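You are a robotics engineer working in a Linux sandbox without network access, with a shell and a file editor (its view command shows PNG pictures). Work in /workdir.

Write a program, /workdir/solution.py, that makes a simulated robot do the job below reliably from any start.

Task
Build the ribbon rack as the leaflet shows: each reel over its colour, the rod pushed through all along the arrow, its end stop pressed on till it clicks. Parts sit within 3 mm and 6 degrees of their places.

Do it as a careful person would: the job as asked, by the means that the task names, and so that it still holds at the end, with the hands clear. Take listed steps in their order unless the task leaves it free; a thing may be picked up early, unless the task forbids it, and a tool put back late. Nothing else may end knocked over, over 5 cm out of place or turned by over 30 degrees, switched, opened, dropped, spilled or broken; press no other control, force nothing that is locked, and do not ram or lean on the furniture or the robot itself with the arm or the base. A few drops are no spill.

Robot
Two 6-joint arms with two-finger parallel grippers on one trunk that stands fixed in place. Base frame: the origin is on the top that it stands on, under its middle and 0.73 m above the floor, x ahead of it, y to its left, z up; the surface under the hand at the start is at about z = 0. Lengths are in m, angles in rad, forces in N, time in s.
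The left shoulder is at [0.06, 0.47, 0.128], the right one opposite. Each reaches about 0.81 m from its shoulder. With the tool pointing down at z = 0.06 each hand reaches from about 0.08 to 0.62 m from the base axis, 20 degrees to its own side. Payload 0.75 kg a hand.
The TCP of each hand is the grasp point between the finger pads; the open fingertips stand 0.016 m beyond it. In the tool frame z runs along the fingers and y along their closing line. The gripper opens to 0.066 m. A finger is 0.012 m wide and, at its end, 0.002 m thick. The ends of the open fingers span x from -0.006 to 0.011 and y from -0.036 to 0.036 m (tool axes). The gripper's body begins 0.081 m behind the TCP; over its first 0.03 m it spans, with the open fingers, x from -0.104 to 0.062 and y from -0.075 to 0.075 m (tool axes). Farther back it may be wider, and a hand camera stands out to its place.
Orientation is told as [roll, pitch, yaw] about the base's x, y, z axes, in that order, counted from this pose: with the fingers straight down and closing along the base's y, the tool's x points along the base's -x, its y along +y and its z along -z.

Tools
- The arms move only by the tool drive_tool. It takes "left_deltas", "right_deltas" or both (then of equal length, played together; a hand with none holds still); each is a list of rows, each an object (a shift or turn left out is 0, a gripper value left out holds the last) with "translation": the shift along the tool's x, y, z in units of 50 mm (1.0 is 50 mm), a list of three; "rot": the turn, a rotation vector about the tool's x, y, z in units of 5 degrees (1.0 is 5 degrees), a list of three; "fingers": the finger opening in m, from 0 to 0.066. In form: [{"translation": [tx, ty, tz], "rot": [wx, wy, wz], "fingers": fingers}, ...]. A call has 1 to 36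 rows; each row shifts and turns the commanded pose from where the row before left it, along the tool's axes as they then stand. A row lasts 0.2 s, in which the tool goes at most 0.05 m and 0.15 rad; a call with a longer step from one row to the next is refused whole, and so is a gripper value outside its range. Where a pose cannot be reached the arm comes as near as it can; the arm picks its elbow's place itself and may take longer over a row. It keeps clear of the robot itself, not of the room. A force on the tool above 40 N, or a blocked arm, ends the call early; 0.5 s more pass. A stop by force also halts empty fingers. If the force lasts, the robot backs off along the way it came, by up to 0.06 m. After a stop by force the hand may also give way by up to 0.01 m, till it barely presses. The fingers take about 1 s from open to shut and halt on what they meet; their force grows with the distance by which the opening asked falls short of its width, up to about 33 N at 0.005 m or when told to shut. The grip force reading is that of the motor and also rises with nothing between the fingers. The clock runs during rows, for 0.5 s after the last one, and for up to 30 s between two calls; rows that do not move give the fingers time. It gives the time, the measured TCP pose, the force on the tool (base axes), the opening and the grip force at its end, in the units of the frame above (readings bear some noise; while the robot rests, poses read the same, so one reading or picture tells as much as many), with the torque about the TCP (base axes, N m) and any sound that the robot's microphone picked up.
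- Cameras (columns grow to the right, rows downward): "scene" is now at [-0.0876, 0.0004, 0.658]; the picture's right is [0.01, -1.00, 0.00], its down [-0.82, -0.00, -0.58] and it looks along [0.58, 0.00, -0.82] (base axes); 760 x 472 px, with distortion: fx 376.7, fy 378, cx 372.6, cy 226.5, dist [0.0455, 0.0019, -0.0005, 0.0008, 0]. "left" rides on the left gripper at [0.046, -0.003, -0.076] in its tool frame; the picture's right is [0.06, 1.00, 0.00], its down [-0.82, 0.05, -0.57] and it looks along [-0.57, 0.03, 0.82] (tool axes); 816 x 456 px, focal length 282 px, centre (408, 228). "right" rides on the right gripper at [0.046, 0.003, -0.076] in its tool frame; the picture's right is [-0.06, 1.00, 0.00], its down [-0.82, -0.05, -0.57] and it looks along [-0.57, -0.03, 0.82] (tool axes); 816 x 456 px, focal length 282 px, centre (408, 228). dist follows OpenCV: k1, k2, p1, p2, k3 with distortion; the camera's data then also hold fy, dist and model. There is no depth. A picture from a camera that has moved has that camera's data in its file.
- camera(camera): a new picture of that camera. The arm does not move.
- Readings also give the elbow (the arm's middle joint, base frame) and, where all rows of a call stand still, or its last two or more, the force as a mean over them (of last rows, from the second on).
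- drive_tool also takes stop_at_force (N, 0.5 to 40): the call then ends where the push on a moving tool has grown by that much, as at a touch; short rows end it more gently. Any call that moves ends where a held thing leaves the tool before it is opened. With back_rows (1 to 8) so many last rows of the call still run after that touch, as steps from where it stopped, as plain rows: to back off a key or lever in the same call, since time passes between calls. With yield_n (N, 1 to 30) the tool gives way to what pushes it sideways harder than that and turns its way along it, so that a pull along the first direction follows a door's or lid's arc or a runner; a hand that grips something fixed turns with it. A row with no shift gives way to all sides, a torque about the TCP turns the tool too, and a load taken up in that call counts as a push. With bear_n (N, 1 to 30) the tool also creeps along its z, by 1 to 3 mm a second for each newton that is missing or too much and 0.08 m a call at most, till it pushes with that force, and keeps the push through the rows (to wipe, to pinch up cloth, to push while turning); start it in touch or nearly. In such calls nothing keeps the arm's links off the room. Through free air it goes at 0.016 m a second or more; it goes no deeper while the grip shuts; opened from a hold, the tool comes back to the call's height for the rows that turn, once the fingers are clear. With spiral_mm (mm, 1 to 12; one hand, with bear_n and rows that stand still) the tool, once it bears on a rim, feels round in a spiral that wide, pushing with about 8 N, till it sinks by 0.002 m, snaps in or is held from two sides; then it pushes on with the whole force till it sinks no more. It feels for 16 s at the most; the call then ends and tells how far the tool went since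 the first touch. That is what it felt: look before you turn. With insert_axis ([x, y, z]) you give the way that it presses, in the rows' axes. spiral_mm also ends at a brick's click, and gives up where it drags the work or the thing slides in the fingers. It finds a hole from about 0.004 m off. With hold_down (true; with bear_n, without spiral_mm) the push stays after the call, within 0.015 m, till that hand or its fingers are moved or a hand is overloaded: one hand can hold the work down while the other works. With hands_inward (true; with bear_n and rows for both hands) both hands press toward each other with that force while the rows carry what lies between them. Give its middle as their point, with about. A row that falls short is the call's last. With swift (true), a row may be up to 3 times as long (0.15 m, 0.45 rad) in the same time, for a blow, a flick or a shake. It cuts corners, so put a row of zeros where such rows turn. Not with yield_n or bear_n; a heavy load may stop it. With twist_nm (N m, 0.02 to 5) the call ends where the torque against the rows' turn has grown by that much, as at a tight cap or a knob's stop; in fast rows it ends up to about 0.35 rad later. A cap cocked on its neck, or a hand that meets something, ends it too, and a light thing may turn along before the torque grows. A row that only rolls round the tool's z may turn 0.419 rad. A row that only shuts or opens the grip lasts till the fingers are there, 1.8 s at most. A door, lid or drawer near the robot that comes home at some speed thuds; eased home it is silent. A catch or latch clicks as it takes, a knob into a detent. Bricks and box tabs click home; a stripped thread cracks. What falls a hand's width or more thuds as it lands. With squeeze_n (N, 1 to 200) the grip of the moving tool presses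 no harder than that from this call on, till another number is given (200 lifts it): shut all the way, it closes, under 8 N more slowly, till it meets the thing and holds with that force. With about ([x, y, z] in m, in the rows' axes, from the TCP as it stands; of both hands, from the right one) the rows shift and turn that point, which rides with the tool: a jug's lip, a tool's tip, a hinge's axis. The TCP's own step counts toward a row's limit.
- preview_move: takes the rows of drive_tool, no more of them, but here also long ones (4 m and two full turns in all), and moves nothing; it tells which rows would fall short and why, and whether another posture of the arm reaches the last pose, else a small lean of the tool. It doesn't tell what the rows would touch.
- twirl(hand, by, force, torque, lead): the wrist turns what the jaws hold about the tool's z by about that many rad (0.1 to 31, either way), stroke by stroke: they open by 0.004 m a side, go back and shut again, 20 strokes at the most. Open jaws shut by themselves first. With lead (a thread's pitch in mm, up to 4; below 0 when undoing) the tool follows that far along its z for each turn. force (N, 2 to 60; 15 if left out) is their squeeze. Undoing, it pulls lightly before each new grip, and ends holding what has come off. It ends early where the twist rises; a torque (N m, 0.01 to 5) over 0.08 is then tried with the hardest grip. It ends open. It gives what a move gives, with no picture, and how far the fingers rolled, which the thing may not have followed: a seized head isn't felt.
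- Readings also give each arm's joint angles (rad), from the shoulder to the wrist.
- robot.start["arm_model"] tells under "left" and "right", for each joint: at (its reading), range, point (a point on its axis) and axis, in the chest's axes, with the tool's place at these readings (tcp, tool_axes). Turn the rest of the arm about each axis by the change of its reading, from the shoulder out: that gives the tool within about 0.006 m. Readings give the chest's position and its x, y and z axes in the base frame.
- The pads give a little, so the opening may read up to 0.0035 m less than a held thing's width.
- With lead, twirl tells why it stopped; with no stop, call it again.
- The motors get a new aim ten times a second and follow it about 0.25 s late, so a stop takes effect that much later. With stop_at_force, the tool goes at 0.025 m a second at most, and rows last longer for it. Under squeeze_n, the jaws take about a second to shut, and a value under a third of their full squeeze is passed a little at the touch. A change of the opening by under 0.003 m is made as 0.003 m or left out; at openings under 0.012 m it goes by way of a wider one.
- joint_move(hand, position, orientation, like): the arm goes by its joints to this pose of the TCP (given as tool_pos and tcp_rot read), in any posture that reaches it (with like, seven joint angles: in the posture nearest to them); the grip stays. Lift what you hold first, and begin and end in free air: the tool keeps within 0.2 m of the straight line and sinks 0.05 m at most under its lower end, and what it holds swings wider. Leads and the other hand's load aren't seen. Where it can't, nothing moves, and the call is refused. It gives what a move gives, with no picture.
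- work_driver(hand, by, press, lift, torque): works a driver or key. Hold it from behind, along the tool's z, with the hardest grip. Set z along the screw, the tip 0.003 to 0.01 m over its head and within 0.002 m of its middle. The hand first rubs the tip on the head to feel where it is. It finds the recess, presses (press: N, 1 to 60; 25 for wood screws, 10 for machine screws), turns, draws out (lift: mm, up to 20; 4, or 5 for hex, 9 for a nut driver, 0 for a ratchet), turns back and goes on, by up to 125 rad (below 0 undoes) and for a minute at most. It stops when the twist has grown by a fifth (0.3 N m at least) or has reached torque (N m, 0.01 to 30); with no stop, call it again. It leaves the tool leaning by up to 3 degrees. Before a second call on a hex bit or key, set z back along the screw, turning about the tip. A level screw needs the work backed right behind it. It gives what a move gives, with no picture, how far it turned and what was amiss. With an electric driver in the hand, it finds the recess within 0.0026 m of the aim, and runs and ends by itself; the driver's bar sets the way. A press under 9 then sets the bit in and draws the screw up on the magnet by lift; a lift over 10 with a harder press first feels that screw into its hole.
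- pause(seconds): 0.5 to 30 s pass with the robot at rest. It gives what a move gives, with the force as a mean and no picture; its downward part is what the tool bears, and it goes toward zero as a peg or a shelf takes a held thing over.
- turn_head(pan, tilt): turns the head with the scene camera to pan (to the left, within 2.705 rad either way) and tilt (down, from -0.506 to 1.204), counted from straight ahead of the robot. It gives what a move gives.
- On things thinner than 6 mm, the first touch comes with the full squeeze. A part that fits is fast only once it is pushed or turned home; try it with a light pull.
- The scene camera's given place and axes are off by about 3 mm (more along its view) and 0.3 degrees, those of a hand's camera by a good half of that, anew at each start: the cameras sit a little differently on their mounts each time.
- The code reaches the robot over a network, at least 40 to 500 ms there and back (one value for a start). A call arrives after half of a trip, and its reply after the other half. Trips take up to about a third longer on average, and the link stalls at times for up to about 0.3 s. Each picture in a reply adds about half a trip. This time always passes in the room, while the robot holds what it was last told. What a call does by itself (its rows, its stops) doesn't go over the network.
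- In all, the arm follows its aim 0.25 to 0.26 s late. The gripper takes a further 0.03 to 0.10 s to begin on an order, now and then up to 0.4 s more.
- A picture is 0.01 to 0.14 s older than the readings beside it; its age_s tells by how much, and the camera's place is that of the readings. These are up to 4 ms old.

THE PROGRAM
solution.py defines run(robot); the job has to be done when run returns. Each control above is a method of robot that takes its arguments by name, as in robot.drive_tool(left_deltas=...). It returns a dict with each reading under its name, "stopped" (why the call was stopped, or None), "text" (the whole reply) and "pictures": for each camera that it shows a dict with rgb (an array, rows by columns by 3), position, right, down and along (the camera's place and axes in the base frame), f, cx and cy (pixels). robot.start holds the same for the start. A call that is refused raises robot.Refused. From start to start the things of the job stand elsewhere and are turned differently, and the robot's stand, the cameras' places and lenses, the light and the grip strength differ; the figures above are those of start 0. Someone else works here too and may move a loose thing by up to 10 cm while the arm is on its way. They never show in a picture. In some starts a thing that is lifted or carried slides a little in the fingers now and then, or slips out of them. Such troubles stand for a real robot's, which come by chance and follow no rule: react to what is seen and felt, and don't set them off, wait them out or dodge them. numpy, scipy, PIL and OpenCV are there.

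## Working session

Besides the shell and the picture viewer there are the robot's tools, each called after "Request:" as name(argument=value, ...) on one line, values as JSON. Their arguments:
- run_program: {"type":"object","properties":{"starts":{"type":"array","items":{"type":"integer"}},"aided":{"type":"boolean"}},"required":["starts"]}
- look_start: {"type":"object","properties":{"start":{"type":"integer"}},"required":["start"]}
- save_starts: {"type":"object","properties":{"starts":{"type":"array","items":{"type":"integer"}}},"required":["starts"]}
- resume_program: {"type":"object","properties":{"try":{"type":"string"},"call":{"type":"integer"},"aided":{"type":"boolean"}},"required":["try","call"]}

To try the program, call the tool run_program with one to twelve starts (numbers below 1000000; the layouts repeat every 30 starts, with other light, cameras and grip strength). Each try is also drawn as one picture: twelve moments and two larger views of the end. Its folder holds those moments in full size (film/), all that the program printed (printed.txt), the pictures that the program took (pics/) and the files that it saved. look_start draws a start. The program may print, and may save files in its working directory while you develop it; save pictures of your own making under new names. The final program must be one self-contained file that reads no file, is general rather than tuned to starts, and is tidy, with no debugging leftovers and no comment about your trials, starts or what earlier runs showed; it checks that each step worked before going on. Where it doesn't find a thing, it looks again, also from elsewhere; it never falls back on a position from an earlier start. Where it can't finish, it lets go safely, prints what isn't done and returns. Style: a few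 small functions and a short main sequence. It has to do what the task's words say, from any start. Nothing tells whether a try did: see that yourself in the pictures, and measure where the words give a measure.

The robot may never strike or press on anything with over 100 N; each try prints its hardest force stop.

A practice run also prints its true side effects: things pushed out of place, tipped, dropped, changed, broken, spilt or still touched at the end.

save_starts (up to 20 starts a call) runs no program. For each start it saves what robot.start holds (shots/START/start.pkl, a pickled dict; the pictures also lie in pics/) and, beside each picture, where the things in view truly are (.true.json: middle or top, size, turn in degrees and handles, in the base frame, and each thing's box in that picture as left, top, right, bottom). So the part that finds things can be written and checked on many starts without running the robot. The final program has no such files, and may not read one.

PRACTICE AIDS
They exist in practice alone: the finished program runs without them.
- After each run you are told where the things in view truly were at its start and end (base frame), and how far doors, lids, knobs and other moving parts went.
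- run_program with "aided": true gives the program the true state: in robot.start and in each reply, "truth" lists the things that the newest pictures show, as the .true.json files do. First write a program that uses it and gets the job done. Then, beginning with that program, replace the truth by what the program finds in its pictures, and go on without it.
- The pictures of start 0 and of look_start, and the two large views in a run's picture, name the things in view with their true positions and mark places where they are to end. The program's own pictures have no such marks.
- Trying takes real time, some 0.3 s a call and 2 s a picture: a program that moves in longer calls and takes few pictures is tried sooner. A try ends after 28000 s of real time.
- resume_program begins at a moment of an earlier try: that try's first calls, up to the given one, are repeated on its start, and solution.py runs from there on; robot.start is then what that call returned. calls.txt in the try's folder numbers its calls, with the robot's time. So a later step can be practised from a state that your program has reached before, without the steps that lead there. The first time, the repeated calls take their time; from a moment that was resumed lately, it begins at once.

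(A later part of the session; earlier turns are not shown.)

View /workdir/v/a.png

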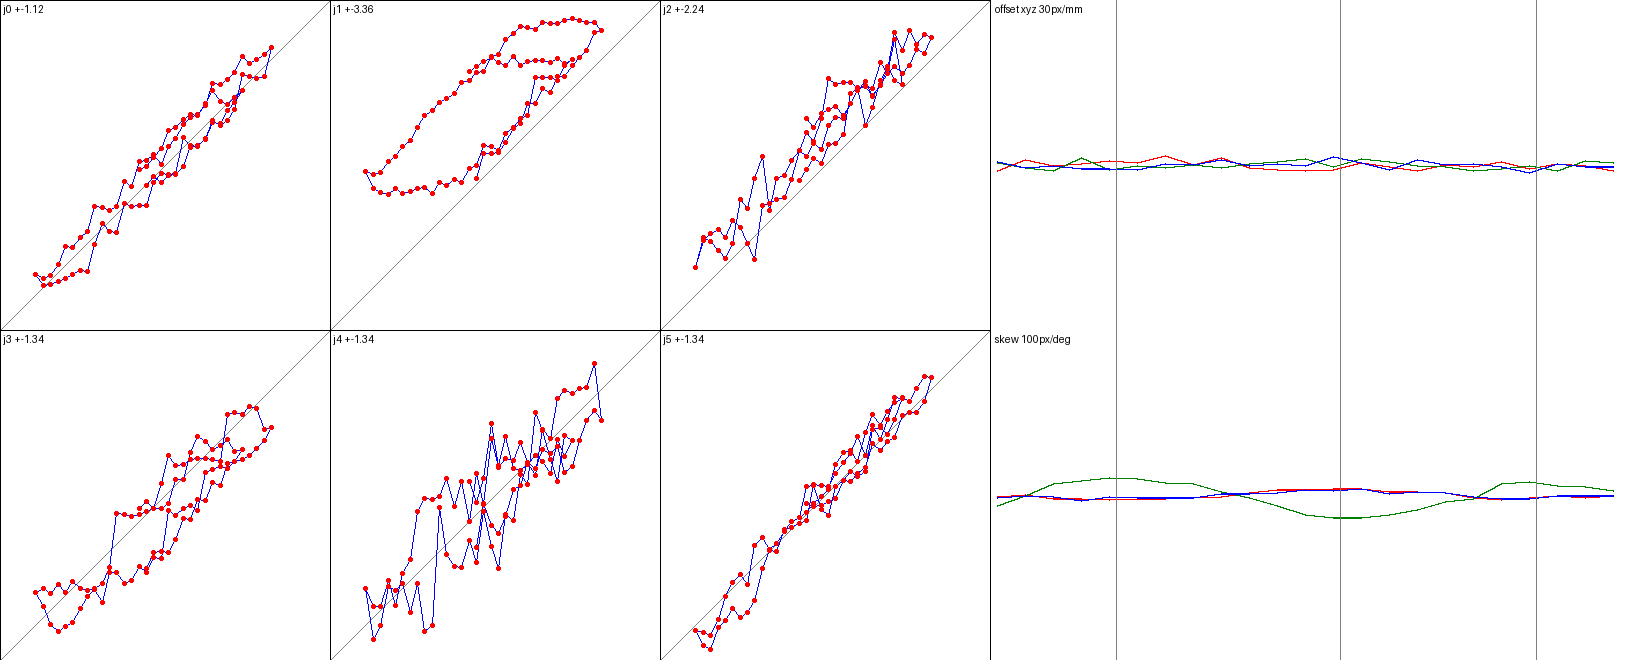

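```bash
cd /workdir && wc -l src/* && cat src/00_head* src/10_shapes* src/20_models*
```

```text
   63 src/00_head.py
   86 src/10_shapes.py
   71 src/20_models.py
  213 src/30_vision.py
   98 src/35_find.py
   62 src/36_kit.py
  135 src/40_arm.py
  168 src/50_hand.py
  168 src/60_handling.py
   67 src/70_steps.py
  241 src/75_rod.py
   55 src/78_bar.py
  110 src/90_main.py
 1537 total
"""Builds the ribbon rack: dividers, reels, rod, end stop, guide bar and scale.

Every thing has a small model of convex solids whose outline is fitted to the pictures.
The hands are steered by what their own cameras see of the held part and of its place.
Lengths are in metres, angles in degrees, and poses are 4 x 4 matrices.
"""
from collections import namedtuple

import cv2
import numpy as np
from scipy.optimize import linear_sum_assignment
from scipy.spatial import ConvexHull, Delaunay
from scipy.spatial.transform import Rotation

MM = 0.001


# ---------------------------------------------------------------- poses

def shift(x=0.0, y=0.0, z=0.0):
    pose = np.eye(4)
    pose[:3, 3] = x, y, z
    return pose


def turn(x=0.0, y=0.0, z=0.0):
    pose = np.eye(4)
    pose[:3, :3] = cv2.Rodrigues(np.radians([x, y, z]))[0]
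    return pose


def from_twist(twist):
    return shift(*twist[:3]) @ turn(*twist[3:])


def to_twist(pose):
    return np.r_[pose[:3, 3], Rotation.from_matrix(pose[:3, :3]).as_rotvec(degrees=True)]


def in_metres(twist):
    """A twist given in mm and degrees."""
    return np.multiply(twist, (MM, MM, MM, 1, 1, 1))


def step(x=0.0, y=0.0, z=0.0):
    """A shift given in mm."""
    return shift(x * MM, y * MM, z * MM)


def between(a, b):
    """Shift and turn from pose a to pose b, in the axes of a."""
    return to_twist(inv(a) @ b)


def apply(pose, points):
    return np.asarray(points) @ pose[:3, :3].T + pose[:3, 3]


def heading(pose):
    return np.degrees(np.arctan2(pose[1, 0], pose[0, 0]))


inv, norm = np.linalg.inv, np.linalg.norm


# ---------------------------------------------------------------- shapes

class Shape:
    """Convex solids, each given in mm as (first end polygon, second end polygon, colour)."""

    def __init__(self, solids):
        normals, offsets, ends, faces, owners, starts = [], [], [], [], [], []
        for index, (a, b, _) in enumerate(solids):
            a, b = np.array(a) * MM, np.array(b) * MM
            a2, b2, first, count = np.roll(a, -1, 0), np.roll(b, -1, 0), len(normals), len(a)
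            normal = np.vstack([np.cross(b2 - a, b - a2), np.cross(a, a2).sum(0), np.cross(b, b2).sum(0)])
            normal /= norm(normal, axis=1, keepdims=True)
            on_face = np.vstack([a, a[0], b[0]])
            normal *= np.sign(((on_face - (a + b).mean(0) / 2) * normal).sum(1))[:, None]
            starts.append(first)
            normals += list(normal)
            offsets += list((normal * on_face).sum(1))
            for i in range(count):
                ends += [(a[i], b[i]), (a[i], a2[i]), (b[i], b2[i])]
                faces += [(first + i, first + other) for other in ((i - 1) % count, count, count + 1)]
                owners += [index] * 3
        self.normals, self.offsets, self.starts = np.float32(normals), np.float32(offsets), starts
        self.ends, self.faces, self.owners = np.array(ends), np.array(faces), np.array(owners)
        self.colours = np.array([solid[2] for solid in solids], float)
        self.corners = self.ends[:, 0]
        self.radius = norm(self.ends, axis=2).max()

    def silhouette(self, eye):
        facing = self.normals @ eye > self.offsets
        rim = facing[self.faces[:, 0]] != facing[self.faces[:, 1]]
        return self.ends[rim], self.owners[rim]

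    def cast(self, eye, rays):
        """Depth of the first solid on each ray, its index and the index of its face."""
        depth, (solid, face) = np.full(len(rays), np.inf), np.zeros((2, len(rays)), int)
        near = norm(np.cross(rays, eye), axis=1) < self.radius * norm(rays, axis=1)
        slope = np.float32(rays[near]) @ self.normals.T + np.float32(1e-12)
        cut = np.float32(self.offsets - self.normals @ eye) / slope
        enter = np.maximum.reduceat(np.where(slope < 0, cut, -np.inf), self.starts, axis=1)
        leave = np.minimum.reduceat(np.where(slope > 0, cut, np.inf), self.starts, axis=1)
        enter[(enter >= leave) | (enter < 0)] = np.inf
        depth[near], solid[near] = enter.min(1), enter.argmin(1)
        face[near] = abs(cut - depth[near, None]).argmin(1)
        return depth, solid, face


def prism(axis, low, high, polygon, colour, upper=None):
    ends = (polygon, low), (polygon if upper is None else upper, high)
    return (*(np.insert(np.array(p, float), axis, at, axis=1) for p, at in ends), colour)


def box(x, y, z, colour):
    return prism(2, *z, [(x[0], y[0]), (x[1], y[0]), (x[1], y[1]), (x[0], y[1])], colour)


def disc(axis, low, high, radius, colour, at=(0, 0), upper=None, sides=20):
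    angles = np.arange(sides) * 2 * np.pi / sides
    ring = np.c_[np.cos(angles), np.sin(angles)] * (1 + 3.3 / sides ** 2)
    return prism(axis, low, high, ring * radius + at, colour, ring * (upper or radius) + at)


def spots(half, radius, colour, at=(0, 0), sides=20):
    """Round marks on the two faces of a part that is twice so thick along x."""
    return [disc(0, *around(side * half, 0.02), radius, colour, at, sides=sides) for side in (-1, 1)]


def around(middle, half):
    return middle - half, middle + half


class Body:
    """A shape at a pose, and the body that it rests on: itself where that is the table, none where it is in a hand.

    The pose of a loose body is known only roughly, so it is no landmark. A missing one has to be searched for.
    """
    loose = missing = False

    def __init__(self, name, shape, pose, on=None):
        self.name, self.shape, self.pose, self.on = name, shape, pose, on or self

    def distance(self, points):
        """About how far the nearest of these points is from the body."""
        beyond = apply(inv(self.pose), points) @ self.shape.normals.T - self.shape.offsets
        return np.maximum.reduceat(beyond, self.shape.starts, axis=1).min()


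# ---------------------------------------------------------------- the things, in mm and RGB

TABLE, WALNUT, HOLLOW, BEECH = (123, 142, 121), (122, 86, 70), (36, 24, 18), (205, 165, 120)
WHITE, BRASS, STEEL, GREY, BLACK = (205, 198, 192), (205, 160, 60), (205, 207, 212), (130, 130, 138), (48, 48, 50)
RIBBONS = {'purple reel': (140, 85, 160), 'blue reel': (70, 100, 170), 'green reel': (75, 140, 88),
           'yellow reel': (230, 185, 60), 'red reel': (190, 58, 62)}
UNKNOWN = (np.nan,) * 3

DECK, ROW, PITCH, GROOVE, PEGS = 22, 18, 40, -48, ((-115, -28), (115, -28))
AXLE = DECK + 34.7
SLOTS = [PITCH * (i - 2.5) for i in range(6)]
CRADLES = {colour: PITCH * (2 - i) for i, colour in enumerate(RIBBONS)}


def base_shape():
    """x runs along the base to the arrow's end, y from the scale's groove to the reels."""
    face = DECK - 1, DECK + 0.02
    solids = [box((-139.5, 139.5), (-57.8, 57.8), (DECK - 16, DECK), WALNUT), box((-102.2, 102.2), around(GROOVE, 1.85), face, HOLLOW),
              box((125.6, 138), around(ROW, 4.9), face, WHITE),
              prism(2, *face, [(125.6, ROW - 12), (125.6, ROW + 12), (110.2, ROW)], WHITE)]
    solids += [box(around(x, 6.2), around(ROW, 23.3), face, HOLLOW) for x in SLOTS]
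    solids += [box(around(x, 11.9), around(ROW + side, 2.9), (DECK, DECK + 5.7), RIBBONS[colour])
               for colour, x in CRADLES.items() for side in (-19, 19)]
    for at in PEGS:
        solids += [disc(2, DECK, DECK + 4, 6.4, BRASS, at, sides=12), disc(2, DECK, DECK + 17, 2.75, BRASS, at, sides=8),
                   disc(2, DECK + 17, DECK + 20.3, 2.75, BRASS, at, upper=1.5, sides=8)]
    return Shape(solids)


def divider_shape():
    corner = [(9 + 14 * np.cos(a), 47 + 14 * np.sin(a)) for a in np.linspace(0, np.pi / 2, 5)]
    return Shape([prism(0, -6, 6, [(-23, 0), (23, 0)] + corner + [(-y, z) for y, z in corner[::-1]], BEECH),
                  *spots(6, 5.7, (90, 68, 52), (0, 47), sides=12)])


def reel_shape(colour):
    return Shape([disc(0, -12, -10.4, 29, WHITE, sides=32), disc(0, 10.4, 12, 29, WHITE, sides=32),
                  disc(0, -11, 11, 26.8, colour, sides=32), *spots(12, 22, colour), *spots(12.02, 13, WHITE)])


def finger_shape(side, tip, root, back, colour):
    """A tapering finger; tip and root are given as (least x, greatest x, thickness, z)."""
    ends = [[(x0, -back * side), (x1, -back * side), (x1, y * side), (x0, y * side)] for x0, x1, y, _ in (tip, root)]
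    return prism(2, tip[3], root[3], ends[0], colour, ends[1])


BASE, DIVIDER = base_shape(), divider_shape()
REELS, ANY_REEL = {name: reel_shape(colour) for name, colour in RIBBONS.items()}, reel_shape(UNKNOWN)
ROD = Shape([disc(0, -125.5, -103.5, 10.8, BLACK), disc(0, -103.5, 118, 4.9, STEEL, sides=16),
             disc(0, 118, 125.5, 4.9, STEEL, upper=1.8, sides=16)])
STOP = Shape([disc(0, -11, 9, 10.8, BLACK), disc(0, 9, 11, 10.8, BLACK, upper=8.5), disc(0, -11.02, -10.9, 5.2, (5, 5, 5))])
BAR = Shape([box((-125, 125), (-7, 7), (0, 10), BEECH)] + [disc(2, 9.9, 10.02, 3.5, HOLLOW, (x, 0), sides=12) for x, _ in PEGS])
SCALE = Shape([box((-101.6, 101.6), (-1.45, 1.45), (0, 30), (210, 175, 80))])
DIVIDER_TRAY = Shape([box((-130, 130), (-32.2, 32.2), (0, 12.5), GREY)])
REEL_TRAY = Shape([box((-135, 135), (-30, 30), (0, 4.5), GREY)])
ROD_TRAY = Shape([box((-125, 126), (-66, 18), (0, 4.5), (150, 148, 155))]
                 + [box(around(x, 5), around(y, 2.5), (4.5, 29.5), GREY) for x in (-75, 75) for y in (-8.5, 8.5)])
SCALE_TRAY = Shape([box((-60, 60), (-16, 16), (0, 12), GREY)])
LEAFLET = Shape([prism(0, -210, 210, [(0, 0), (4, 0), (141, 269), (137, 269)], (225, 215, 200))])
FINGERTIPS = {side: Shape([finger_shape(side, (-1.85, 8, 1.85, 15.7), (-7.9, 17, 11, -20.3), 0, BLACK)]) for side in (-1, 1)}
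FINGER_ROOTS = {side: Shape([finger_shape(side, (-10, 19, 13, -18), (-14, 27, 19, -45), 1, UNKNOWN),
                             box((-14, 32), (-side, 24 * side), (-64, -45), UNKNOWN)]) for side in (-1, 1)}
FINGER_MASKS = {side: Shape([finger_shape(side, (-3, 9.2, 2.8, 17), (-9.5, 18.5, 12.5, -20), 0.6, UNKNOWN)]) for side in (-1, 1)}
FINGER_POINTS = np.array([(np.interp(-z, (-15.7, 20, 45), xs), y * np.interp(-z, (-15.7, 20, 45), (1.85, 11, 19)), z)
                          for z in np.arange(15.7, -60, -5) for xs in ((-1.85, -8, -14), (3, 4, 6), (8, 17, 27)) for y in (0, 1)])


def finger_bodies(tool, opening, kinds=(FINGER_MASKS, FINGER_ROOTS)):
    return [Body('finger', shapes[side], tool @ shift(y=side * opening / 2)) for shapes in kinds for side in (-1, 1)]
```

```bash
cd /workdir && cat src/30_vision* src/35_find* src/36_kit*
```

```text
# ---------------------------------------------------------------- fitting outlines to pictures

SHADE = 0.45


def tone(rgb):
    """Log brightness and log chroma: their steps do not depend on exposure or colour cast."""
    r, g, b = np.moveaxis(np.log(rgb + 10.0), -1, 0)
    return np.stack([(r + g + b) * 0.15, r - g, (r + g) * 0.4 - b * 0.8], -1)


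class View:
    """A picture without lens distortion, and the pose of its camera."""

    def __init__(self, picture):
        rgb, self.f = picture['rgb'], picture['f']
        self.centre = np.array([picture['cx'], picture['cy']]) - 0.5
        if 'dist' in picture:
            lens, plain = (np.array([[self.f, 0, self.centre[0]], [0, fy, self.centre[1]], [0, 0, 1]])
                           for fy in (picture['fy'], self.f))
            rgb = cv2.undistort(rgb, lens, np.array(picture['dist']), None, plain)
        self.rgb = cv2.GaussianBlur(np.float32(rgb), (0, 0), 0.7)
        self.size = np.array(rgb.shape[1::-1])
        self.pose = shift(*picture['position'])
        axes = np.c_[picture['right'], picture['down'], picture['along']]
        self.pose[:3, :3] = Rotation.from_matrix(axes).as_matrix()
        self.slopes = None

    def project(self, points):
        local = apply(inv(self.pose), points)
        return self.centre + self.f * local[..., :2] / np.maximum(local[..., 2:], 0.005), local[..., 2]

    def rays(self, pixels):
        return np.c_[(pixels - self.centre) / self.f, np.ones(len(pixels))] @ self.pose[:3, :3].T

    def on_level(self, pixels, height):
        rays, eye = self.rays(pixels), self.pose[:3, 3]
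        return eye + rays * ((height - eye[2]) / np.minimum(rays[:, 2:], -1e-3))

    def sample(self, pixels):
        return cv2.remap(self.rgb, np.float32(pixels), None, cv2.INTER_LINEAR, borderMode=cv2.BORDER_REPLICATE)

    def cast(self, bodies, pixels):
        """Depth, body index, solid index, colour and how much darker it may look, as the models give them at these pixels."""
        rays, count = self.rays(pixels), len(pixels)
        depth, body, solid = np.full(count, np.inf), np.full(count, -1), np.zeros(count, int)
        colour, shade = np.tile(np.array(TABLE, float), (count, 1)), np.zeros(count)
        for index, b in enumerate(bodies):
            d, s, face = b.shape.cast(apply(inv(b.pose), self.pose[:3, 3]), rays @ b.pose[:3, :3])
            hit = d < depth
            depth[hit], body[hit], solid[hit], colour[hit] = d[hit], index, s[hit], b.shape.colours[s[hit]]
            shade[hit] = SHADE * (1 - np.maximum(b.shape.normals[face[hit]] @ b.pose[2, :3], 0))
        return depth, body, solid, colour, shade


class Outline:
    """Points on the visible outlines of some bodies, with the step in tone that each should show."""

    def __init__(self, view, bodies, others, spacing):
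        ends, owners = [], []
        for index, b in enumerate(bodies):
            e, s = b.shape.silhouette(apply(inv(b.pose), view.pose[:3, 3]))
            ends.append(apply(b.pose, e))
            owners.append(np.c_[np.full(len(s), index), s])
        ends, owners = np.vstack(ends), np.vstack(owners)
        pixels, depth = view.project(ends)
        depth = np.maximum(depth, 0.02)
        run = pixels[:, 1] - pixels[:, 0]
        length = np.minimum(norm(run, axis=1), 2000) + 1e-6
        total = np.cumsum(length)
        along = np.arange(spacing / 2, total[-1], spacing)
        edge = np.searchsorted(total, along)
        part = 1 - (total[edge] - along) / length[edge]
        part = part * depth[edge, 0] / (part * depth[edge, 0] + (1 - part) * depth[edge, 1])
        points = ends[edge, 0] + part[:, None] * (ends[edge, 1] - ends[edge, 0])
        pixels, depth = view.project(points)
        keep = (depth > 0.02) & (pixels > 3).all(1) & (pixels < view.size - 4).all(1)
        points, pixels, depth, edge = points[keep], pixels[keep], depth[keep], edge[keep]
        run = view.project(points + 1e-3 * (ends[edge, 1] - ends[edge, 0]))[0] - pixels
        normals = np.c_[run[:, 1], -run[:, 0]] / (norm(run, axis=1, keepdims=True) + 1e-12)
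        sides = [view.cast(bodies + others, pixels + side * normals) for side in (-1.0, 1.0)]
        own = [(body == owners[edge, 0]) & (solid == owners[edge, 1]) for _, body, solid, *_ in sides]
        behind = np.where(own[0], sides[1][0], sides[0][0]) > depth - 2 * MM
        steps = tone(sides[1][3]) - tone(sides[0][3])
        keep = (own[0] != own[1]) & behind & (norm(steps, axis=1) > 0.1)
        self.points, self.normals, self.steps = points[keep], normals[keep], steps[keep]
        self.leeway = np.c_[-sides[1][4], sides[0][4]][keep]

    def likeness(self, seen):
        """Size of each step seen (points along the last axis but one), of the step wanted, and how alike they are."""
        wanted = np.broadcast_to(np.float32(self.steps), seen.shape).copy()
        wanted[..., 0] = np.clip(seen[..., 0], *(self.steps[:, :1] + self.leeway).T)
        size, least = (np.sqrt(np.einsum('...i,...i', a, a)) + 1e-6 for a in (seen, wanted))
        return size, np.maximum(least, 0.2), np.maximum(np.einsum('...i,...i', seen, wanted) / size / least, 0)

    def responses(self, view, reach):
        """How well each place along each point's normal looks like its edge."""
        offsets = np.arange(-reach - 2, reach + 3)
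        across = view.project(self.points)[0][:, None] + offsets[:, None] * self.normals[:, None]
        tangents = (self.normals[:, ::-1] * (1.3, -1.3))[:, None]
        rgb = sum(view.sample(across + k * tangents) for k in (-1, 0, 1)) / 3
        tones = tone(rgb)
        size, wanted, likeness = self.likeness((tones[:, 4:] - tones[:, :-4]).swapaxes(0, 1))
        strength = (np.minimum(size / np.minimum(0.5 * wanted, 0.3), 1) * likeness ** 1.5).T
        slope = norm(rgb[:, 3:-1] - rgb[:, 1:-3], axis=2)
        before, here, after = slope[:, :-2], slope[:, 1:-1], slope[:, 2:]
        peak = (here >= before) & (here > after)
        fraction = 0.5 * (before - after) / np.minimum(before - 2 * here + after, -1e-6)
        return offsets[3:-3] + np.clip(fraction, -0.5, 0.5), strength[:, 1:-1] * peak

    def matches(self, view, within=1.3):
        """For each point, from 0 to 1, how clearly its edge lies where the model has it."""
        if not len(self.points):
            return np.zeros(0)
        offsets, strength = self.responses(view, 4)
        return (strength * (abs(offsets) < within)).max(1)


def pixel_rates(view, points, pivot):
    """Motion of the points' pixels for each unit of a twist about the pivot."""
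    rates = []
    for axis, unit in enumerate([1e-5] * 3 + [0.01] * 3):
        motion = pivot @ from_twist(np.eye(6)[axis] * unit) @ inv(pivot)
        rates.append((view.project(apply(motion, points))[0] - view.project(points)[0]) / unit)
    return np.stack(rates, -1)


def move_bodies(bodies, pivot, twist):
    motion = pivot @ from_twist(twist) @ inv(pivot)
    for b in bodies:
        b.pose = motion @ b.pose
    return motion


def refine(view, bodies, others, pivot, slack, reaches, twist=None, spacing=4):
    """Moves the bodies as one onto their edges in the picture; returns the twist about the pivot."""
    twist = np.zeros(6) if twist is None else twist
    prior = 1 / np.square(slack)
    for reach in reaches:
        outline = Outline(view, bodies, others, spacing)
        if len(outline.points) < 8:
            break
        offsets, strength = outline.responses(view, int(2 * reach) + 2)
        rates = np.einsum('ni,nij->nj', outline.normals, pixel_rates(view, outline.points, pivot @ from_twist(twist)))
        step, rows = np.zeros(6), np.arange(len(rates))
        for width in np.geomspace(reach, max(reach / 3, 0.6), 5):
            miss = offsets - (rates @ step)[:, None]
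            weight = strength ** 2 / (1 + (miss / width) ** 2) ** 2
            best = weight.argmax(1)
            weighted = rates.T * weight[rows, best] / (0.5 + width ** 2)
            step = np.linalg.solve(weighted @ rates + np.diag(prior), weighted @ offsets[rows, best] - prior * twist)
        move_bodies(bodies, pivot @ from_twist(twist), step)
        twist = to_twist(from_twist(twist) @ from_twist(step))
    return twist


def coarse_scores(view, outline, pivot, twists):
    """How well the outline lies on the picture's edges after each of many twists."""
    if view.slopes is None:
        tones = np.float32(tone(cv2.GaussianBlur(view.rgb, (0, 0), 1.6)))
        view.slopes = [cv2.Sobel(tones, cv2.CV_32F, dx, 1 - dx, scale=0.55) for dx in (1, 0)]
    local = apply(inv(pivot), outline.points)
    turned = np.einsum('kij,nj->kni', Rotation.from_rotvec(twists[:, 3:], degrees=True).as_matrix(), local)
    pixels = np.float32(view.project(apply(pivot, turned + twists[:, None, :3]))[0])
    slope = sum(cv2.remap(s, pixels, None, cv2.INTER_LINEAR) * np.float32(n)[:, None]
                for s, n in zip(view.slopes, outline.normals.T))
    size, wanted, likeness = outline.likeness(slope)
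    return (np.minimum(size * likeness / np.minimum(0.5 * wanted, 0.3), 1) * likeness ** 2).mean(1)


def agreement(view, bodies, others):
    """Share of the bodies' outline that the picture bears out, and the number of points that it rests on."""
    matches = Outline(view, bodies, others, 3).matches(view)
    return (matches.mean() if len(matches) > 7 else 0.0), len(matches)


def fit(view, bodies, others, pivot, slack, wide=True):
    """Fits the bodies within about twice the slack (three shifts, three turns about the pivot)."""
    slack, poses, seeds = np.array(slack, float), [b.pose for b in bodies], [np.zeros(6)]
    if wide:
        seeds += likely_twists(view, bodies, others, pivot, slack)
    results = []
    for seed in seeds:
        move_bodies(bodies, pivot, seed)
        twist = refine(view, bodies, others, pivot, slack, (5, 3, 1.5), seed)
        share, count = agreement(view, bodies, others)
        results.append((share * (1 - 0.01 * np.sum(np.square(twist / slack))), share, count, twist))
        for b, pose in zip(bodies, poses):
            b.pose = pose
    _, share, count, twist = max(results, key=lambda result: result[0])
    move_bodies(bodies, pivot, twist)
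    return share, count, twist


def likely_twists(view, bodies, others, pivot, slack, wanted=3):
    """Starting points for a fit, from a random search that narrows round its best finds."""
    outline, random = Outline(view, bodies, others, 4), np.random.default_rng(0)
    if len(outline.points) < 8:
        return []
    pick = random.permutation(len(outline.points))[:160]
    vars(outline).update({name: values[pick] for name, values in vars(outline).items()})
    twists = random.normal(size=(3000, 6)) * slack
    for spread in (0.3, 0.15, 0.08, 0):
        scores = coarse_scores(view, outline, pivot, twists) - 0.002 * np.square(twists / slack).sum(1)
        best = twists[np.argsort(-scores)[:40]]
        twists = np.vstack([best, np.repeat(best, 25, 0) + random.normal(size=(1000, 6)) * slack * spread])
    rates, found = pixel_rates(view, outline.points, pivot), []
    for twist in best:
        if all(norm(rates @ (twist - other), axis=1).mean() > 5 for other in found):
            found.append(twist)
    return found[:wanted]


# ---------------------------------------------------------------- searching the table

FOUND = 0.66
TONE_SPREAD = np.float32([0.6, 0.13, 0.16])
TABLE_TOP = np.mgrid[0.04:0.72:0.006, -0.66:0.66:0.006, 0:1].reshape(3, -1).T
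TABLE_TONE = tone(np.array(TABLE))


def unlike(tones, wanted):
    """From 0 to 1, how much tones differ from the wanted ones; strong colours may differ more."""
    square = np.square((tones - np.float32(wanted)) / TONE_SPREAD).sum(-1) / (1 + norm(wanted[..., 1:], axis=-1)) ** 2
    return square / (1 + square)


class Overview(View):
    """A picture of the whole table, its colour cast taken out by the table's own colour."""

    def __init__(self, picture):
        super().__init__(picture)
        self.tones = np.float32(tone(self.rgb))
        self.tones += TABLE_TONE - np.median(self.tones_at(TABLE_TOP[norm(TABLE_TOP - (0.28, 0, 0), axis=1) < 0.25]), axis=0)
        bare = TABLE_TOP[unlike(self.tones_at(TABLE_TOP), TABLE_TONE) < 0.1, :2]
        self.table = TABLE_TOP[Delaunay(bare[ConvexHull(bare).vertices]).find_simplex(TABLE_TOP[:, :2]) >= 0]

    def tones_at(self, points):
        pixels = np.clip(self.project(points)[0] + 0.5, 0, self.size - 1).astype(int)
        return self.tones[pixels[..., 1], pixels[..., 0]]

    def probes(self, bodies, others, count):
        """Points on some bodies and close round them, and the tones that they may show; an unknown colour is any ribbon's."""
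        corners = self.project(np.vstack([apply(b.pose, b.shape.corners) for b in bodies]))[0]
        (left, top), (right, bottom) = np.clip([corners.min(0) - 5, corners.max(0) + 5], 0, self.size).astype(int)
        grid = np.mgrid[left:right + 1, top:bottom + 1]
        pixels, size = grid.reshape(2, -1).T, grid.shape[1:]
        depth, body, _, colour, shade = self.cast(bodies + others, pixels)
        close = cv2.dilate(np.uint8((body >= 0) & (body < len(bodies))).reshape(size), np.ones((7, 7)))
        pick = np.random.default_rng(0).permutation(np.flatnonzero(close))[:count]
        paints = RIBBONS.values() if np.isnan(colour).any() else [TABLE]
        drawn = [np.float32(np.where(np.isnan(colour), paint, colour) * (1 - 0.8 * shade[:, None])) for paint in paints]
        wanted = [tone(cv2.GaussianBlur(d.reshape(*size, 3), (0, 0), 1.1).reshape(-1, 3)[pick]) for d in drawn]
        points = self.pose[:3, 3] + self.rays(pixels) * np.nan_to_num(depth, posinf=0)[:, None]
        return np.where(body[:, None] < 0, self.on_level(pixels, 0), points)[pick], np.array(wanted)

    def misfit(self, points, wanted):
        tones = self.tones_at(points)
        return np.min([unlike(tones, w[:points.shape[-2]]) for w in wanted], axis=0).mean(-1)

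    def resemblance(self, bodies, others):
        """From 0 to 1, how well the picture bears out the colours and the edges of these bodies."""
        return 0.75 * (1 - self.misfit(*self.probes(bodies, others, 2000))) + 0.25 * agreement(self, bodies, others)[0]

    def candidates(self, bodies, places):
        """The likeliest poses for the first body, with the rest fixed to it; yaws count from the line of sight."""
        home, ahead, found = bodies[0].pose, shift(0.32, self.pose[1, 3]), []
        bearings = np.arctan2(places[:, 1] - self.pose[1, 3], places[:, 0] - self.pose[0, 3])
        frames = np.tile(np.eye(4), (len(places), 1, 1))
        frames[:, :3, :3], frames[:, :3, 3] = Rotation.from_rotvec(np.outer(bearings, (0, 0, 1))).as_matrix(), places
        for yaw in np.arange(0, 360, min(0.7 / bodies[0].shape.radius, 15)):
            level = turn(z=yaw) @ shift(*-home[:2, 3]) @ home
            points, wanted = self.probes([Body(b.name, b.shape, ahead @ level @ inv(home) @ b.pose) for b in bodies], [], 600)
            best = frames
            for count, kept in ((25, 400), (120, 40), (600, 3)):
                misfit = self.misfit((points[:count] - ahead[:3, 3]) @ best[:, :3, :3].swapaxes(1, 2) + best[:, None, :3, 3], wanted)
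                best = best[np.argsort(misfit)[:kept]]
            found += zip(np.sort(misfit), best @ level)
        poses = []
        for _, pose in sorted(found, key=lambda entry: entry[0]):
            if len(poses) < 4 and all(norm(between(pose, other) / in_metres([15] * 6)) > 1 for other in poses):
                poses.append(pose)
        return poses

    def polish(self, bodies, others):
        """Slides and turns the bodies a little, first onto their colours and then onto their edges."""
        points, wanted = self.probes(bodies, others, 1200)
        pivot, best, random = shift(*bodies[0].pose[:3, 3]), np.zeros(6), np.random.default_rng(0)
        for spread in (8, 5, 3, 1.5):
            twists = [best, *(best + in_metres(random.normal(0, spread, (100, 6)) * (1, 1, 0, 0, 0, 0.3)))]
            best = twists[self.misfit(np.array([apply(pivot @ from_twist(t) @ inv(pivot), points) for t in twists]), wanted).argmin()]
        move_bodies(bodies, pivot, best)
        fit(self, bodies, others, pivot, in_metres((2, 2, 0.01, 0.01, 0.01, 1.5)), wide=False)

    def find(self, bodies, others, near=1.0):
        """Slides and turns the bodies as one to where the picture shows them best. Returns the resemblance there."""
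        first, results = bodies[0], []
        places = self.table[norm(self.table[:, :2] - first.pose[:2, 3], axis=1) < near]
        height = apply(first.pose, first.shape.corners)[:, 2].mean()
        places = places[unlike(self.tones_at(places + (0, 0, height)), TABLE_TONE) > 0.2]
        places = places[self.cast(others, self.project(places + (0, 0, height))[0])[1] < 0]
        for pose in self.candidates(bodies, places):
            move_bodies(bodies, np.eye(4), to_twist(pose @ inv(first.pose)))
            self.polish(bodies, others)
            results.append((self.resemblance(bodies, others), first.pose))
        note('   find', first.name, len(places), *[float(r[0]) for r in results])  # dev
        score, pose = max(results, key=lambda result: result[0], default=(0, first.pose))
        move_bodies(bodies, np.eye(4), to_twist(pose @ inv(first.pose)))
        return score


class Kit(list):
    """All the things, each group laid out as it is packed, till a picture tells where it stands."""

    def __init__(self):
        def thing(name, shape, on=None, at=(0, 0, 0)):
            self.append(Body(name, shape, step(*at), on))
            return self[-1]
        super().__init__()
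        self.base, self.bar = thing('base', BASE), thing('guide bar', BAR)
        tray = thing('divider tray', DIVIDER_TRAY)
        self.dividers = [thing('divider', DIVIDER, tray, (44 * (i - 2.5), 0, 6)) for i in range(6)]
        tray = thing('rod tray', ROD_TRAY)
        self.rod, self.stop = thing('rod', ROD, tray, (0, 0, 25)), thing('end stop', STOP, tray, (0, -51, 16))
        self.scale = thing('scale', SCALE, thing('scale holder', SCALE_TRAY), (0, 0, 4))
        tray = thing('reel tray', REEL_TRAY)
        self.reels = [thing('reel', ANY_REEL, tray, (55 * (i - 2), 0, 34)) for i in range(5)]
        self.leaflet = thing('leaflet', LEAFLET, at=(2000, 0, 0))
        self.parts, self.sides = [*self.dividers, *self.reels, self.rod, self.stop, self.bar, self.scale], (-1.0, 1.0)

    def split(self, support):
        """A support with what rests on it, and all else."""
        return [b for b in self if b.on is support], [b for b in self if b.on is not support]

    def free_space(self, points):
        """How far these points keep from the leaflet and from the table's sides, where there may be walls."""
        return min(self.leaflet.distance(points), points[:, 1].min() - self.sides[0], self.sides[1] - points[:, 1].max())

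    def locate(self, view, support, near=1.0):
        group, others = self.split(support)
        if support.missing:
            return self.search(view, support)
        if support is self.leaflet:
            self.sides = view.table[:, 1].min(), view.table[:, 1].max()
            support.pose = shift(self.base.pose[0, 3] + 0.13, self.base.pose[1, 3]) @ turn(z=-90)
            return fit(view, group, others, support.pose, in_metres((90, 35, 0.01, 0.01, 0.01, 8)))[0] > 0.2
        if support is self.reels[0].on and self.reels[0].name == 'reel':
            view.find(group, others)
            self.tell_colours(view)
            near = 0.03
        return view.find(group, others, near) > FOUND

    def search(self, view, part):
        """Looks all over the table for a missing part, whichever side it lies on. Tells whether it has a place now."""
        others = [b for b in self if b is not part]
        best = max(FOUND, view.resemblance([part], others) + 0.1 if part.on else 0)
        for lying in (np.eye(4), turn(x=90), turn(y=90)):
            heights = apply(lying, part.shape.corners)[:, 2]
            guess = Body(part.name, part.shape, shift(z=-heights.min()) @ lying)
            score = view.find([guess], others) if np.ptp(heights) < 0.065 else 0
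            if score > best:
                best, part.pose, part.on, part.loose = score, guess.pose, part, False
        part.missing = part.on is None
        return not part.missing

    def tell_colours(self, view):
        costs = [[-view.resemblance([Body(name, shape, reel.pose)], [b for b in self if b is not reel])
                  for name, shape in REELS.items()] for reel in self.reels]
        note(np.round(costs, 2))  # dev
        for reel, index in zip(self.reels, linear_sum_assignment(costs)[1]):
            reel.name, reel.shape = list(REELS.items())[index]
```

```bash
cd /workdir && cat src/40_arm* src/50_hand*
```

```text
# ---------------------------------------------------------------- the arms

DOWN = turn(y=180)
JOINT_LIMITS = np.array([(-170, 170), (-88, 78), (-99, 163), (-170, 170), (12, 123), (-171, 171)])
PLAY = np.array([(0.35, 0.5, 0.9, 0.35, 0.45, 0.4), (0, 2.5, 0.3, 0, 0, 0)])  # degrees, and more for each metre of reach
SAG = np.array([(0, -0.4, 0.5, 0, 0, 0), (0, 2.9, -0.3, 0, 0, 0)])
RUN_UP = np.array([0.3, 0.8, 0.5, 0.5, 0.5, 0.5])
STIFFNESS = np.array([1.25, 5, 5.2, 1.05, 1.4, 0.5])  # N m for each degree


class Trouble(Exception):
    """A step did not work out."""


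class Arm:
    """One arm as its motors read it: kinematics, the pose last commanded (aim) and the lag of its joints."""

    def __init__(self, robot, side):
        self.robot, self.side, self.sign = robot, side, 1 if side == 'left' else -1
        model = robot.start['arm_model'][side]
        points = np.array([model['point'][i] for i in (1, 3, 5)] + [model['tcp']])
        self.shoulder = points[0] + robot.start['chest position']
        self.links = norm(np.diff(points, axis=0), axis=1)
        self.take(robot.start)
        self.aim, self.goal, self.sag = self.reading, self.reading, np.zeros(6)

    def take(self, reply):
        self.reply, self.opening = reply, reply[self.side + '_gripper_width']
        self.force = np.array(reply[self.side + '_contact_force'])
        self.reading = shift(*reply[self.side + '_tool_pos'])
        self.reading[:3, :3] = Rotation.from_euler('xyz', reply[self.side + '_tcp_rot']).as_matrix() @ DOWN[:3, :3]

    @property
    def joints(self):
        return self.inverse(self.reading)

    def forward(self, q):
        upper, fore, hand = self.links
        return (shift(*self.shoulder) @ turn(z=q[0]) @ turn(y=q[1]) @ shift(z=upper) @ turn(y=q[2]) @ shift(z=fore)
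                @ turn(z=q[3]) @ turn(y=q[4]) @ turn(z=q[5]) @ shift(z=hand))

    def inverse(self, pose):
        upper, fore, hand = self.links
        x, y, z = wrist = pose[:3, 3] - hand * pose[:3, 2] - self.shoulder
        elbow = np.arccos(np.clip((wrist @ wrist - upper ** 2 - fore ** 2) / (2 * upper * fore), -1, 1))
        lean = np.arctan2(np.hypot(x, y), z) - np.arctan2(fore * np.sin(elbow), upper + fore * np.cos(elbow))
        q = np.degrees([np.arctan2(y, x), lean, elbow])
        rest = (turn(z=q[0]) @ turn(y=q[1] + q[2])).T @ pose
        angles = np.arctan2(rest[1, 2], rest[0, 2]), np.arccos(min(rest[2, 2], 1)), np.arctan2(rest[2, 1], -rest[2, 0])
        return np.concatenate([q, np.degrees(angles)])

    def room(self, pose):
        """Degrees left to the nearest end of a joint, or steps of 2 mm to the full stretch; below zero is out of reach."""
        q, wrist = self.inverse(pose), pose[:3, 3] - self.links[2] * pose[:3, 2] - self.shoulder
        stretch = (0.993 * self.links[:2].sum() - norm(wrist)) / (2 * MM)
        return min((q - JOINT_LIMITS[:, 0]).min(), (JOINT_LIMITS[:, 1] - q).min(), stretch)

    def clearance(self, points):
        """Steps of 2 mm between these points and the foot of the arm or the trunk."""
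        to_foot = norm(points[:, :2] - self.shoulder[:2], axis=1) - 0.15 + 0.32 * points[:, 2]
        return min(to_foot.min(), norm(points[:, :2], axis=1).min() - 0.08) / (2 * MM)

    def reaches(self, pose):
        """Asks the robot whether it can come down to this pose, and go a little nearer to its shoulder."""
        inward = (self.shoulder - pose[:3, 3]) * (1, 1, 0)
        line = self.line(self.aim, step(z=100) @ pose, 1)
        aims = [line[len(line) // 2], line[-1], shift(*4 * MM * inward / norm(inward)) @ pose]
        return 'fall short' not in self.robot.preview_move(**{self.side + '_deltas': self.rows(aims)})['text']

    def strain(self, force):
        """How far each joint has to be aimed ahead for the tool to push with this force."""
        q = self.joints
        shifts = np.array([(self.forward(q + nudge) - self.forward(q))[:3, 3] for nudge in 0.01 * np.eye(6)])
        return shifts @ force / np.radians(0.01) / STIFFNESS

    def rows(self, aims):
        steps = [between(a, b) for a, b in zip([self.aim] + aims, aims)]
        return [{'translation': (s[:3] / 0.05).tolist(), 'rot': (s[3:] / 5).tolist()} for s in steps]

    def play_out(self, aims, **options):
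        """Commands these poses, one a row."""
        for first in range(0, len(aims), 36):
            part = aims[first:first + 36]
            self.take(self.robot.drive_tool(**{self.side + '_deltas': self.rows(part)}, **options))
            self.aim = part[-1]
            if self.reply['stopped'] or 'out of reach' in self.reply['text']:
                self.aim = self.goal = self.reading
                note(self.reply['text'][:300])  # dev
                raise Trouble(f"the {self.side} arm was stopped: {self.reply['stopped'] or 'out of reach'}")

    def line(self, start, goal, pace):
        """Poses on a straight line; the tool turns the way round that the joints allow."""
        first, last = self.inverse(start), self.inverse(goal)
        swing = max(norm(between(start, goal)[3:]), abs(last[5] - first[5]) + abs(last[0] - first[0]))
        count = int(max(norm(goal[:3, 3] - start[:3, 3]) / pace, swing / 5.5)) + 1
        poses = []
        for part in np.arange(1, count + 1) / count:
            pose = self.forward(first + part * (last - first))
            pose[:3, 3] = start[:3, 3] + part * (goal[:3, 3] - start[:3, 3])
            poses.append(pose)
        return poses

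    def joint_path(self, poses, pace):
        line = poses[:1]
        for goal in poses[1:]:
            if self.room(goal) < -2:
                raise Trouble(f'the {self.side} arm cannot reach {goal[:3, 3].round(3)}')
            line += self.line(line[-1], goal, pace)
        return np.array([self.inverse(pose) for pose in line])

    def follow(self, path, **options):
        """Leads the joints along a path, each aimed ahead by its sag and by the play that friction gives it."""
        lag, aims = path[0] - self.inverse(self.aim), []
        for before, q in zip(path, path[1:]):
            most = np.minimum(8 * abs(q - before), 1)
            reach = 1, norm(self.forward(q)[:2, 3] - self.shoulder[:2])
            lag += np.clip(self.sag + reach @ (SAG - np.sign(q - before) * PLAY / 2) - lag, -most, most)
            aims.append(self.forward(q - lag))
        self.goal = self.forward(path[-1])
        self.play_out(aims, **options)

    def run_up(self, goal, onward, gain):
        """Backs off, comes to the goal with each joint moving the way that leads onward, and learns from the miss."""
        q, now = self.inverse(goal), self.joints
        back = q - np.where(self.inverse(onward) > q, RUN_UP, -RUN_UP)
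        steps = int(abs(back - now).max() / 0.8) + 2
        self.follow(np.vstack([np.linspace(now, back, steps + 1), np.linspace(back, q, 7)]))
        self.sag += gain * np.clip(self.joints - q, -0.6, 0.6)

    def grip(self, opening, **options):
        """Sets the fingers' opening in mm."""
        if opening == 0 or abs(opening * MM - self.opening) > 2 * MM:
            self.take(self.robot.drive_tool(**{self.side + '_deltas': [{'fingers': min(opening, 66) * MM}]}, **options))


# ---------------------------------------------------------------- the hands, steered by their cameras

FIRST_LOOK, NEXT_LOOK = (8, 8, 7, 3, 3, 3), (1.5, 1.5, 1.5, 0.7, 0.7, 0.7)
CLEAR, ENOUGH_ROOM = 0.105, 16
HAND_CORNERS = np.array([(x, y, -60) for x in (-20, 20) for y in (-52, 52)] + [(-63, 0, -160)]) * MM
HAND_BULK = np.array([(x, y * side, z) for side in (-1, 1) for x, y, z in (
    (-22, 75, -81), (22, 75, -81), (62, 20, -81), (-104, 20, -81), (-104, 20, -130), (-30, 30, -200), (30, 30, -200))]) * MM


class Lost(Trouble):
    """A thing is not where it was thought to be."""


class Hand(Arm):
    """An arm that knows from its pictures how far its tool truly lies from where it is read."""

    def __init__(self, robot, side, world):
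        self.world, self.mate, self.load, self.hold, self.way = world, None, None, None, None
        self.offset, self.skew = np.zeros(3), np.eye(3)
        super().__init__(robot, side)
        self.mount = inv(self.reading) @ View(robot.start['pictures'][side]).pose
        self.eye, self.home = self.mount, shift(0.3, 0.4 * self.sign, 0.26) @ DOWN

    @property
    def pose(self):
        pose = shift(*self.reading[:3, 3] + self.offset)
        pose[:3, :3] = self.skew @ self.reading[:3, :3]
        return pose

    @pose.setter
    def pose(self, pose):
        self.offset, self.skew = pose[:3, 3] - self.reading[:3, 3], pose[:3, :3] @ self.reading[:3, :3].T

    def take(self, reply):
        super().take(reply)
        if self.load:
            self.load.pose = self.pose @ self.hold

    def as_read(self, pose):
        read = shift(*pose[:3, 3] - self.offset)
        read[:3, :3] = self.skew.T @ pose[:3, :3]
        return read

    def carrying(self, pose):
        """Where the tool has to be for its load to have this pose."""
        return pose @ inv(self.hold)

    def holds(self):
        if self.load:
            self.grip(0)
        return bool(self.load) and self.opening / MM > max(self.way.width - 4, 0.8)

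    def raised(self, pose):
        """This tool pose, lifted till fingers and load pass over all things."""
        lowest = pose[2, 3] - 20 * MM
        if self.load:
            lowest = min(lowest, apply(pose @ self.hold, self.load.shape.corners)[:, 2].min())
        return shift(z=max(CLEAR - lowest, 0)) @ pose

    def move(self, *goals, pace=0.025):
        self.follow(self.joint_path([self.reading] + [self.as_read(goal) for goal in goals], pace))

    def margin(self, pose):
        """The least room that a pose leaves the joints, the hand and its load, as far as it matters."""
        read, points = self.as_read(pose), apply(pose, HAND_BULK)
        rooms = [ENOUGH_ROOM, self.room(read), self.clearance(apply(read, HAND_CORNERS))]
        if self.load:
            load = apply(pose, np.linspace(0, apply(self.hold, self.load.shape.corners[::5]), 8).reshape(-1, 3))
            rooms, points = rooms + [self.clearance(load)], np.vstack([points, load])
        return min(*rooms, self.world.free_space(points) / (2 * MM))

    def fly(self, goal):
        """Goes over all things to the goal. Where the straight way is tight, it turns at a roomier place."""
        first, last = self.raised(self.pose), self.raised(goal)
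        height, enough, flights = max(first[2, 3], last[2, 3]), min(self.margin(first), self.margin(last), 12) - 2, []
        spots = [first[:3, 3], last[:3, 3]] + [(x, y * self.sign, height) for y in (0.25, 0.12, 0.38) for x in (0.3, 0.38, 0.22)]
        for stops in [[]] + [[shift(*spot - end[:3, 3]) @ end for end in (first, last)] for spot in spots]:
            stops = [first, *stops, last]
            flight = [self.raised(pose) for a, b in zip(stops, stops[1:]) for pose in self.line(a, b, 0.029)]
            flights.append((min(map(self.margin, flight)), flight))
            if flights[-1][0] > enough:
                break
        if len(flights) > 1: note('  FLY', self.side, enough, *[float(f[0]) for f in flights])  # dev
        self.move(first, *max(flights, key=lambda entry: entry[0])[1], goal, pace=0.03)
        self.sag *= 0.5

    def feel(self, *goals, pace=0.002, **options):
        """Goes on from the last goal where it may touch something."""
        self.follow(self.joint_path([self.goal] + [self.as_read(goal) for goal in goals], pace), **options)

    def sink(self, goal, pace=0.002):
        """Goes down to a goal, and aims up to 6 mm lower where the hand stays above it. Returns that allowance."""
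        extra = 0
        for _ in range(3):
            self.feel(shift(z=-extra) @ goal, pace=pace)
            short = self.pose[2, 3] - goal[2, 3]
            if short < 1.2 * MM or extra > 5 * MM:
                break
            extra = min(extra + short, 6 * MM)
        return shift(z=-extra)

    def settle(self, goal, onward, within, about=np.eye(4), tries=8):
        """Comes to the goal again and again till a frame on the tool misses by less than given (mm, degrees)."""
        for attempt in range(tries):
            self.run_up(self.as_read(goal), self.as_read(onward), 0.7 / (1 + attempt / 4))
            miss = between(goal @ about, self.pose @ about)
            note('   settle', attempt, miss)  # dev
            if (abs(miss) < in_metres(within) * (1 + attempt / 8)).all():
                return

    def park(self):
        self.fly(shift(*self.home[:3, 3] - self.pose[:3, 3]) @ self.pose if self.load else self.home)

    def picture(self):
        view = View(self.robot.camera(camera=self.side)['pictures'][self.side])
        self.reading = view.pose @ inv(self.mount)
        return self.place_view(view)

    def place_view(self, view):
        view.pose = self.pose @ self.eye
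        if self.load:
            self.load.pose = self.pose @ self.hold
        return view

    def clutter(self, bodies):
        """What may hide these bodies or lie behind them."""
        middle = self.pose[:3, 3]
        near = [b for b in self.world if b not in bodies and norm(b.pose[:3, 3] - middle) < 0.25 + b.shape.radius]
        return near + finger_bodies(self.pose, self.opening) + finger_bodies(self.mate.pose, self.mate.opening)

    def calibrate(self):
        """Finds from the open fingertips how the camera sits on the hand."""
        view = self.picture()
        tips, roots = (finger_bodies(self.pose, self.opening, [kind]) for kind in (FINGERTIPS, FINGER_ROOTS))
        share, _, twist = fit(view, tips, roots, view.pose, in_metres((2, 2, 2, 0.2, 0.2, 0.2)))
        note('calibrate', share, twist)  # dev
        if share > 0.4:
            self.eye = self.eye @ inv(from_twist(twist))

    def sight(self, support, slack=NEXT_LOOK):
        """Takes a picture and corrects the tool's pose by a support and the things on it."""
        view, bodies = self.picture(), [b for b in self.world if b.on is support and not b.loose]
        for slack in dict.fromkeys((slack, FIRST_LOOK)):
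            copies = [Body(b.name, b.shape, b.pose) for b in bodies]
            share, count, twist = fit(view, copies, self.clutter(bodies), self.pose, in_metres(slack), wide=slack[0] > 2)
            note('  sight', self.side, support.name, share, count, twist)  # dev
            if share > 0.3 and count > 40:
                self.pose = self.pose @ inv(from_twist(twist))
                return self.place_view(view)
        shot(self, view, 'lost')  # dev
        raise Lost(f'the {support.name} is not where it was')

    def measure(self, view, body, slack, least=0.3):
        """Corrects the pose of a body and of what rests on it. The slack counts in its axes; a load turns about the fingers."""
        before = body.pose
        pivot = before @ shift(*inv(self.hold)[:3, 3]) if body is self.load else before
        share, count, twist = fit(view, [body], self.clutter([body]), pivot, in_metres(slack), wide=max(slack) > 2)
        note('  measure', self.side, body.name, share, count, twist)  # dev
        if share < least:
            body.pose = before
        for b in self.world:
            if b.on is body and b is not body:
                b.pose = body.pose @ inv(before) @ b.pose
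        if body is self.load:
            self.hold = inv(self.pose) @ body.pose
        return share >= least
```

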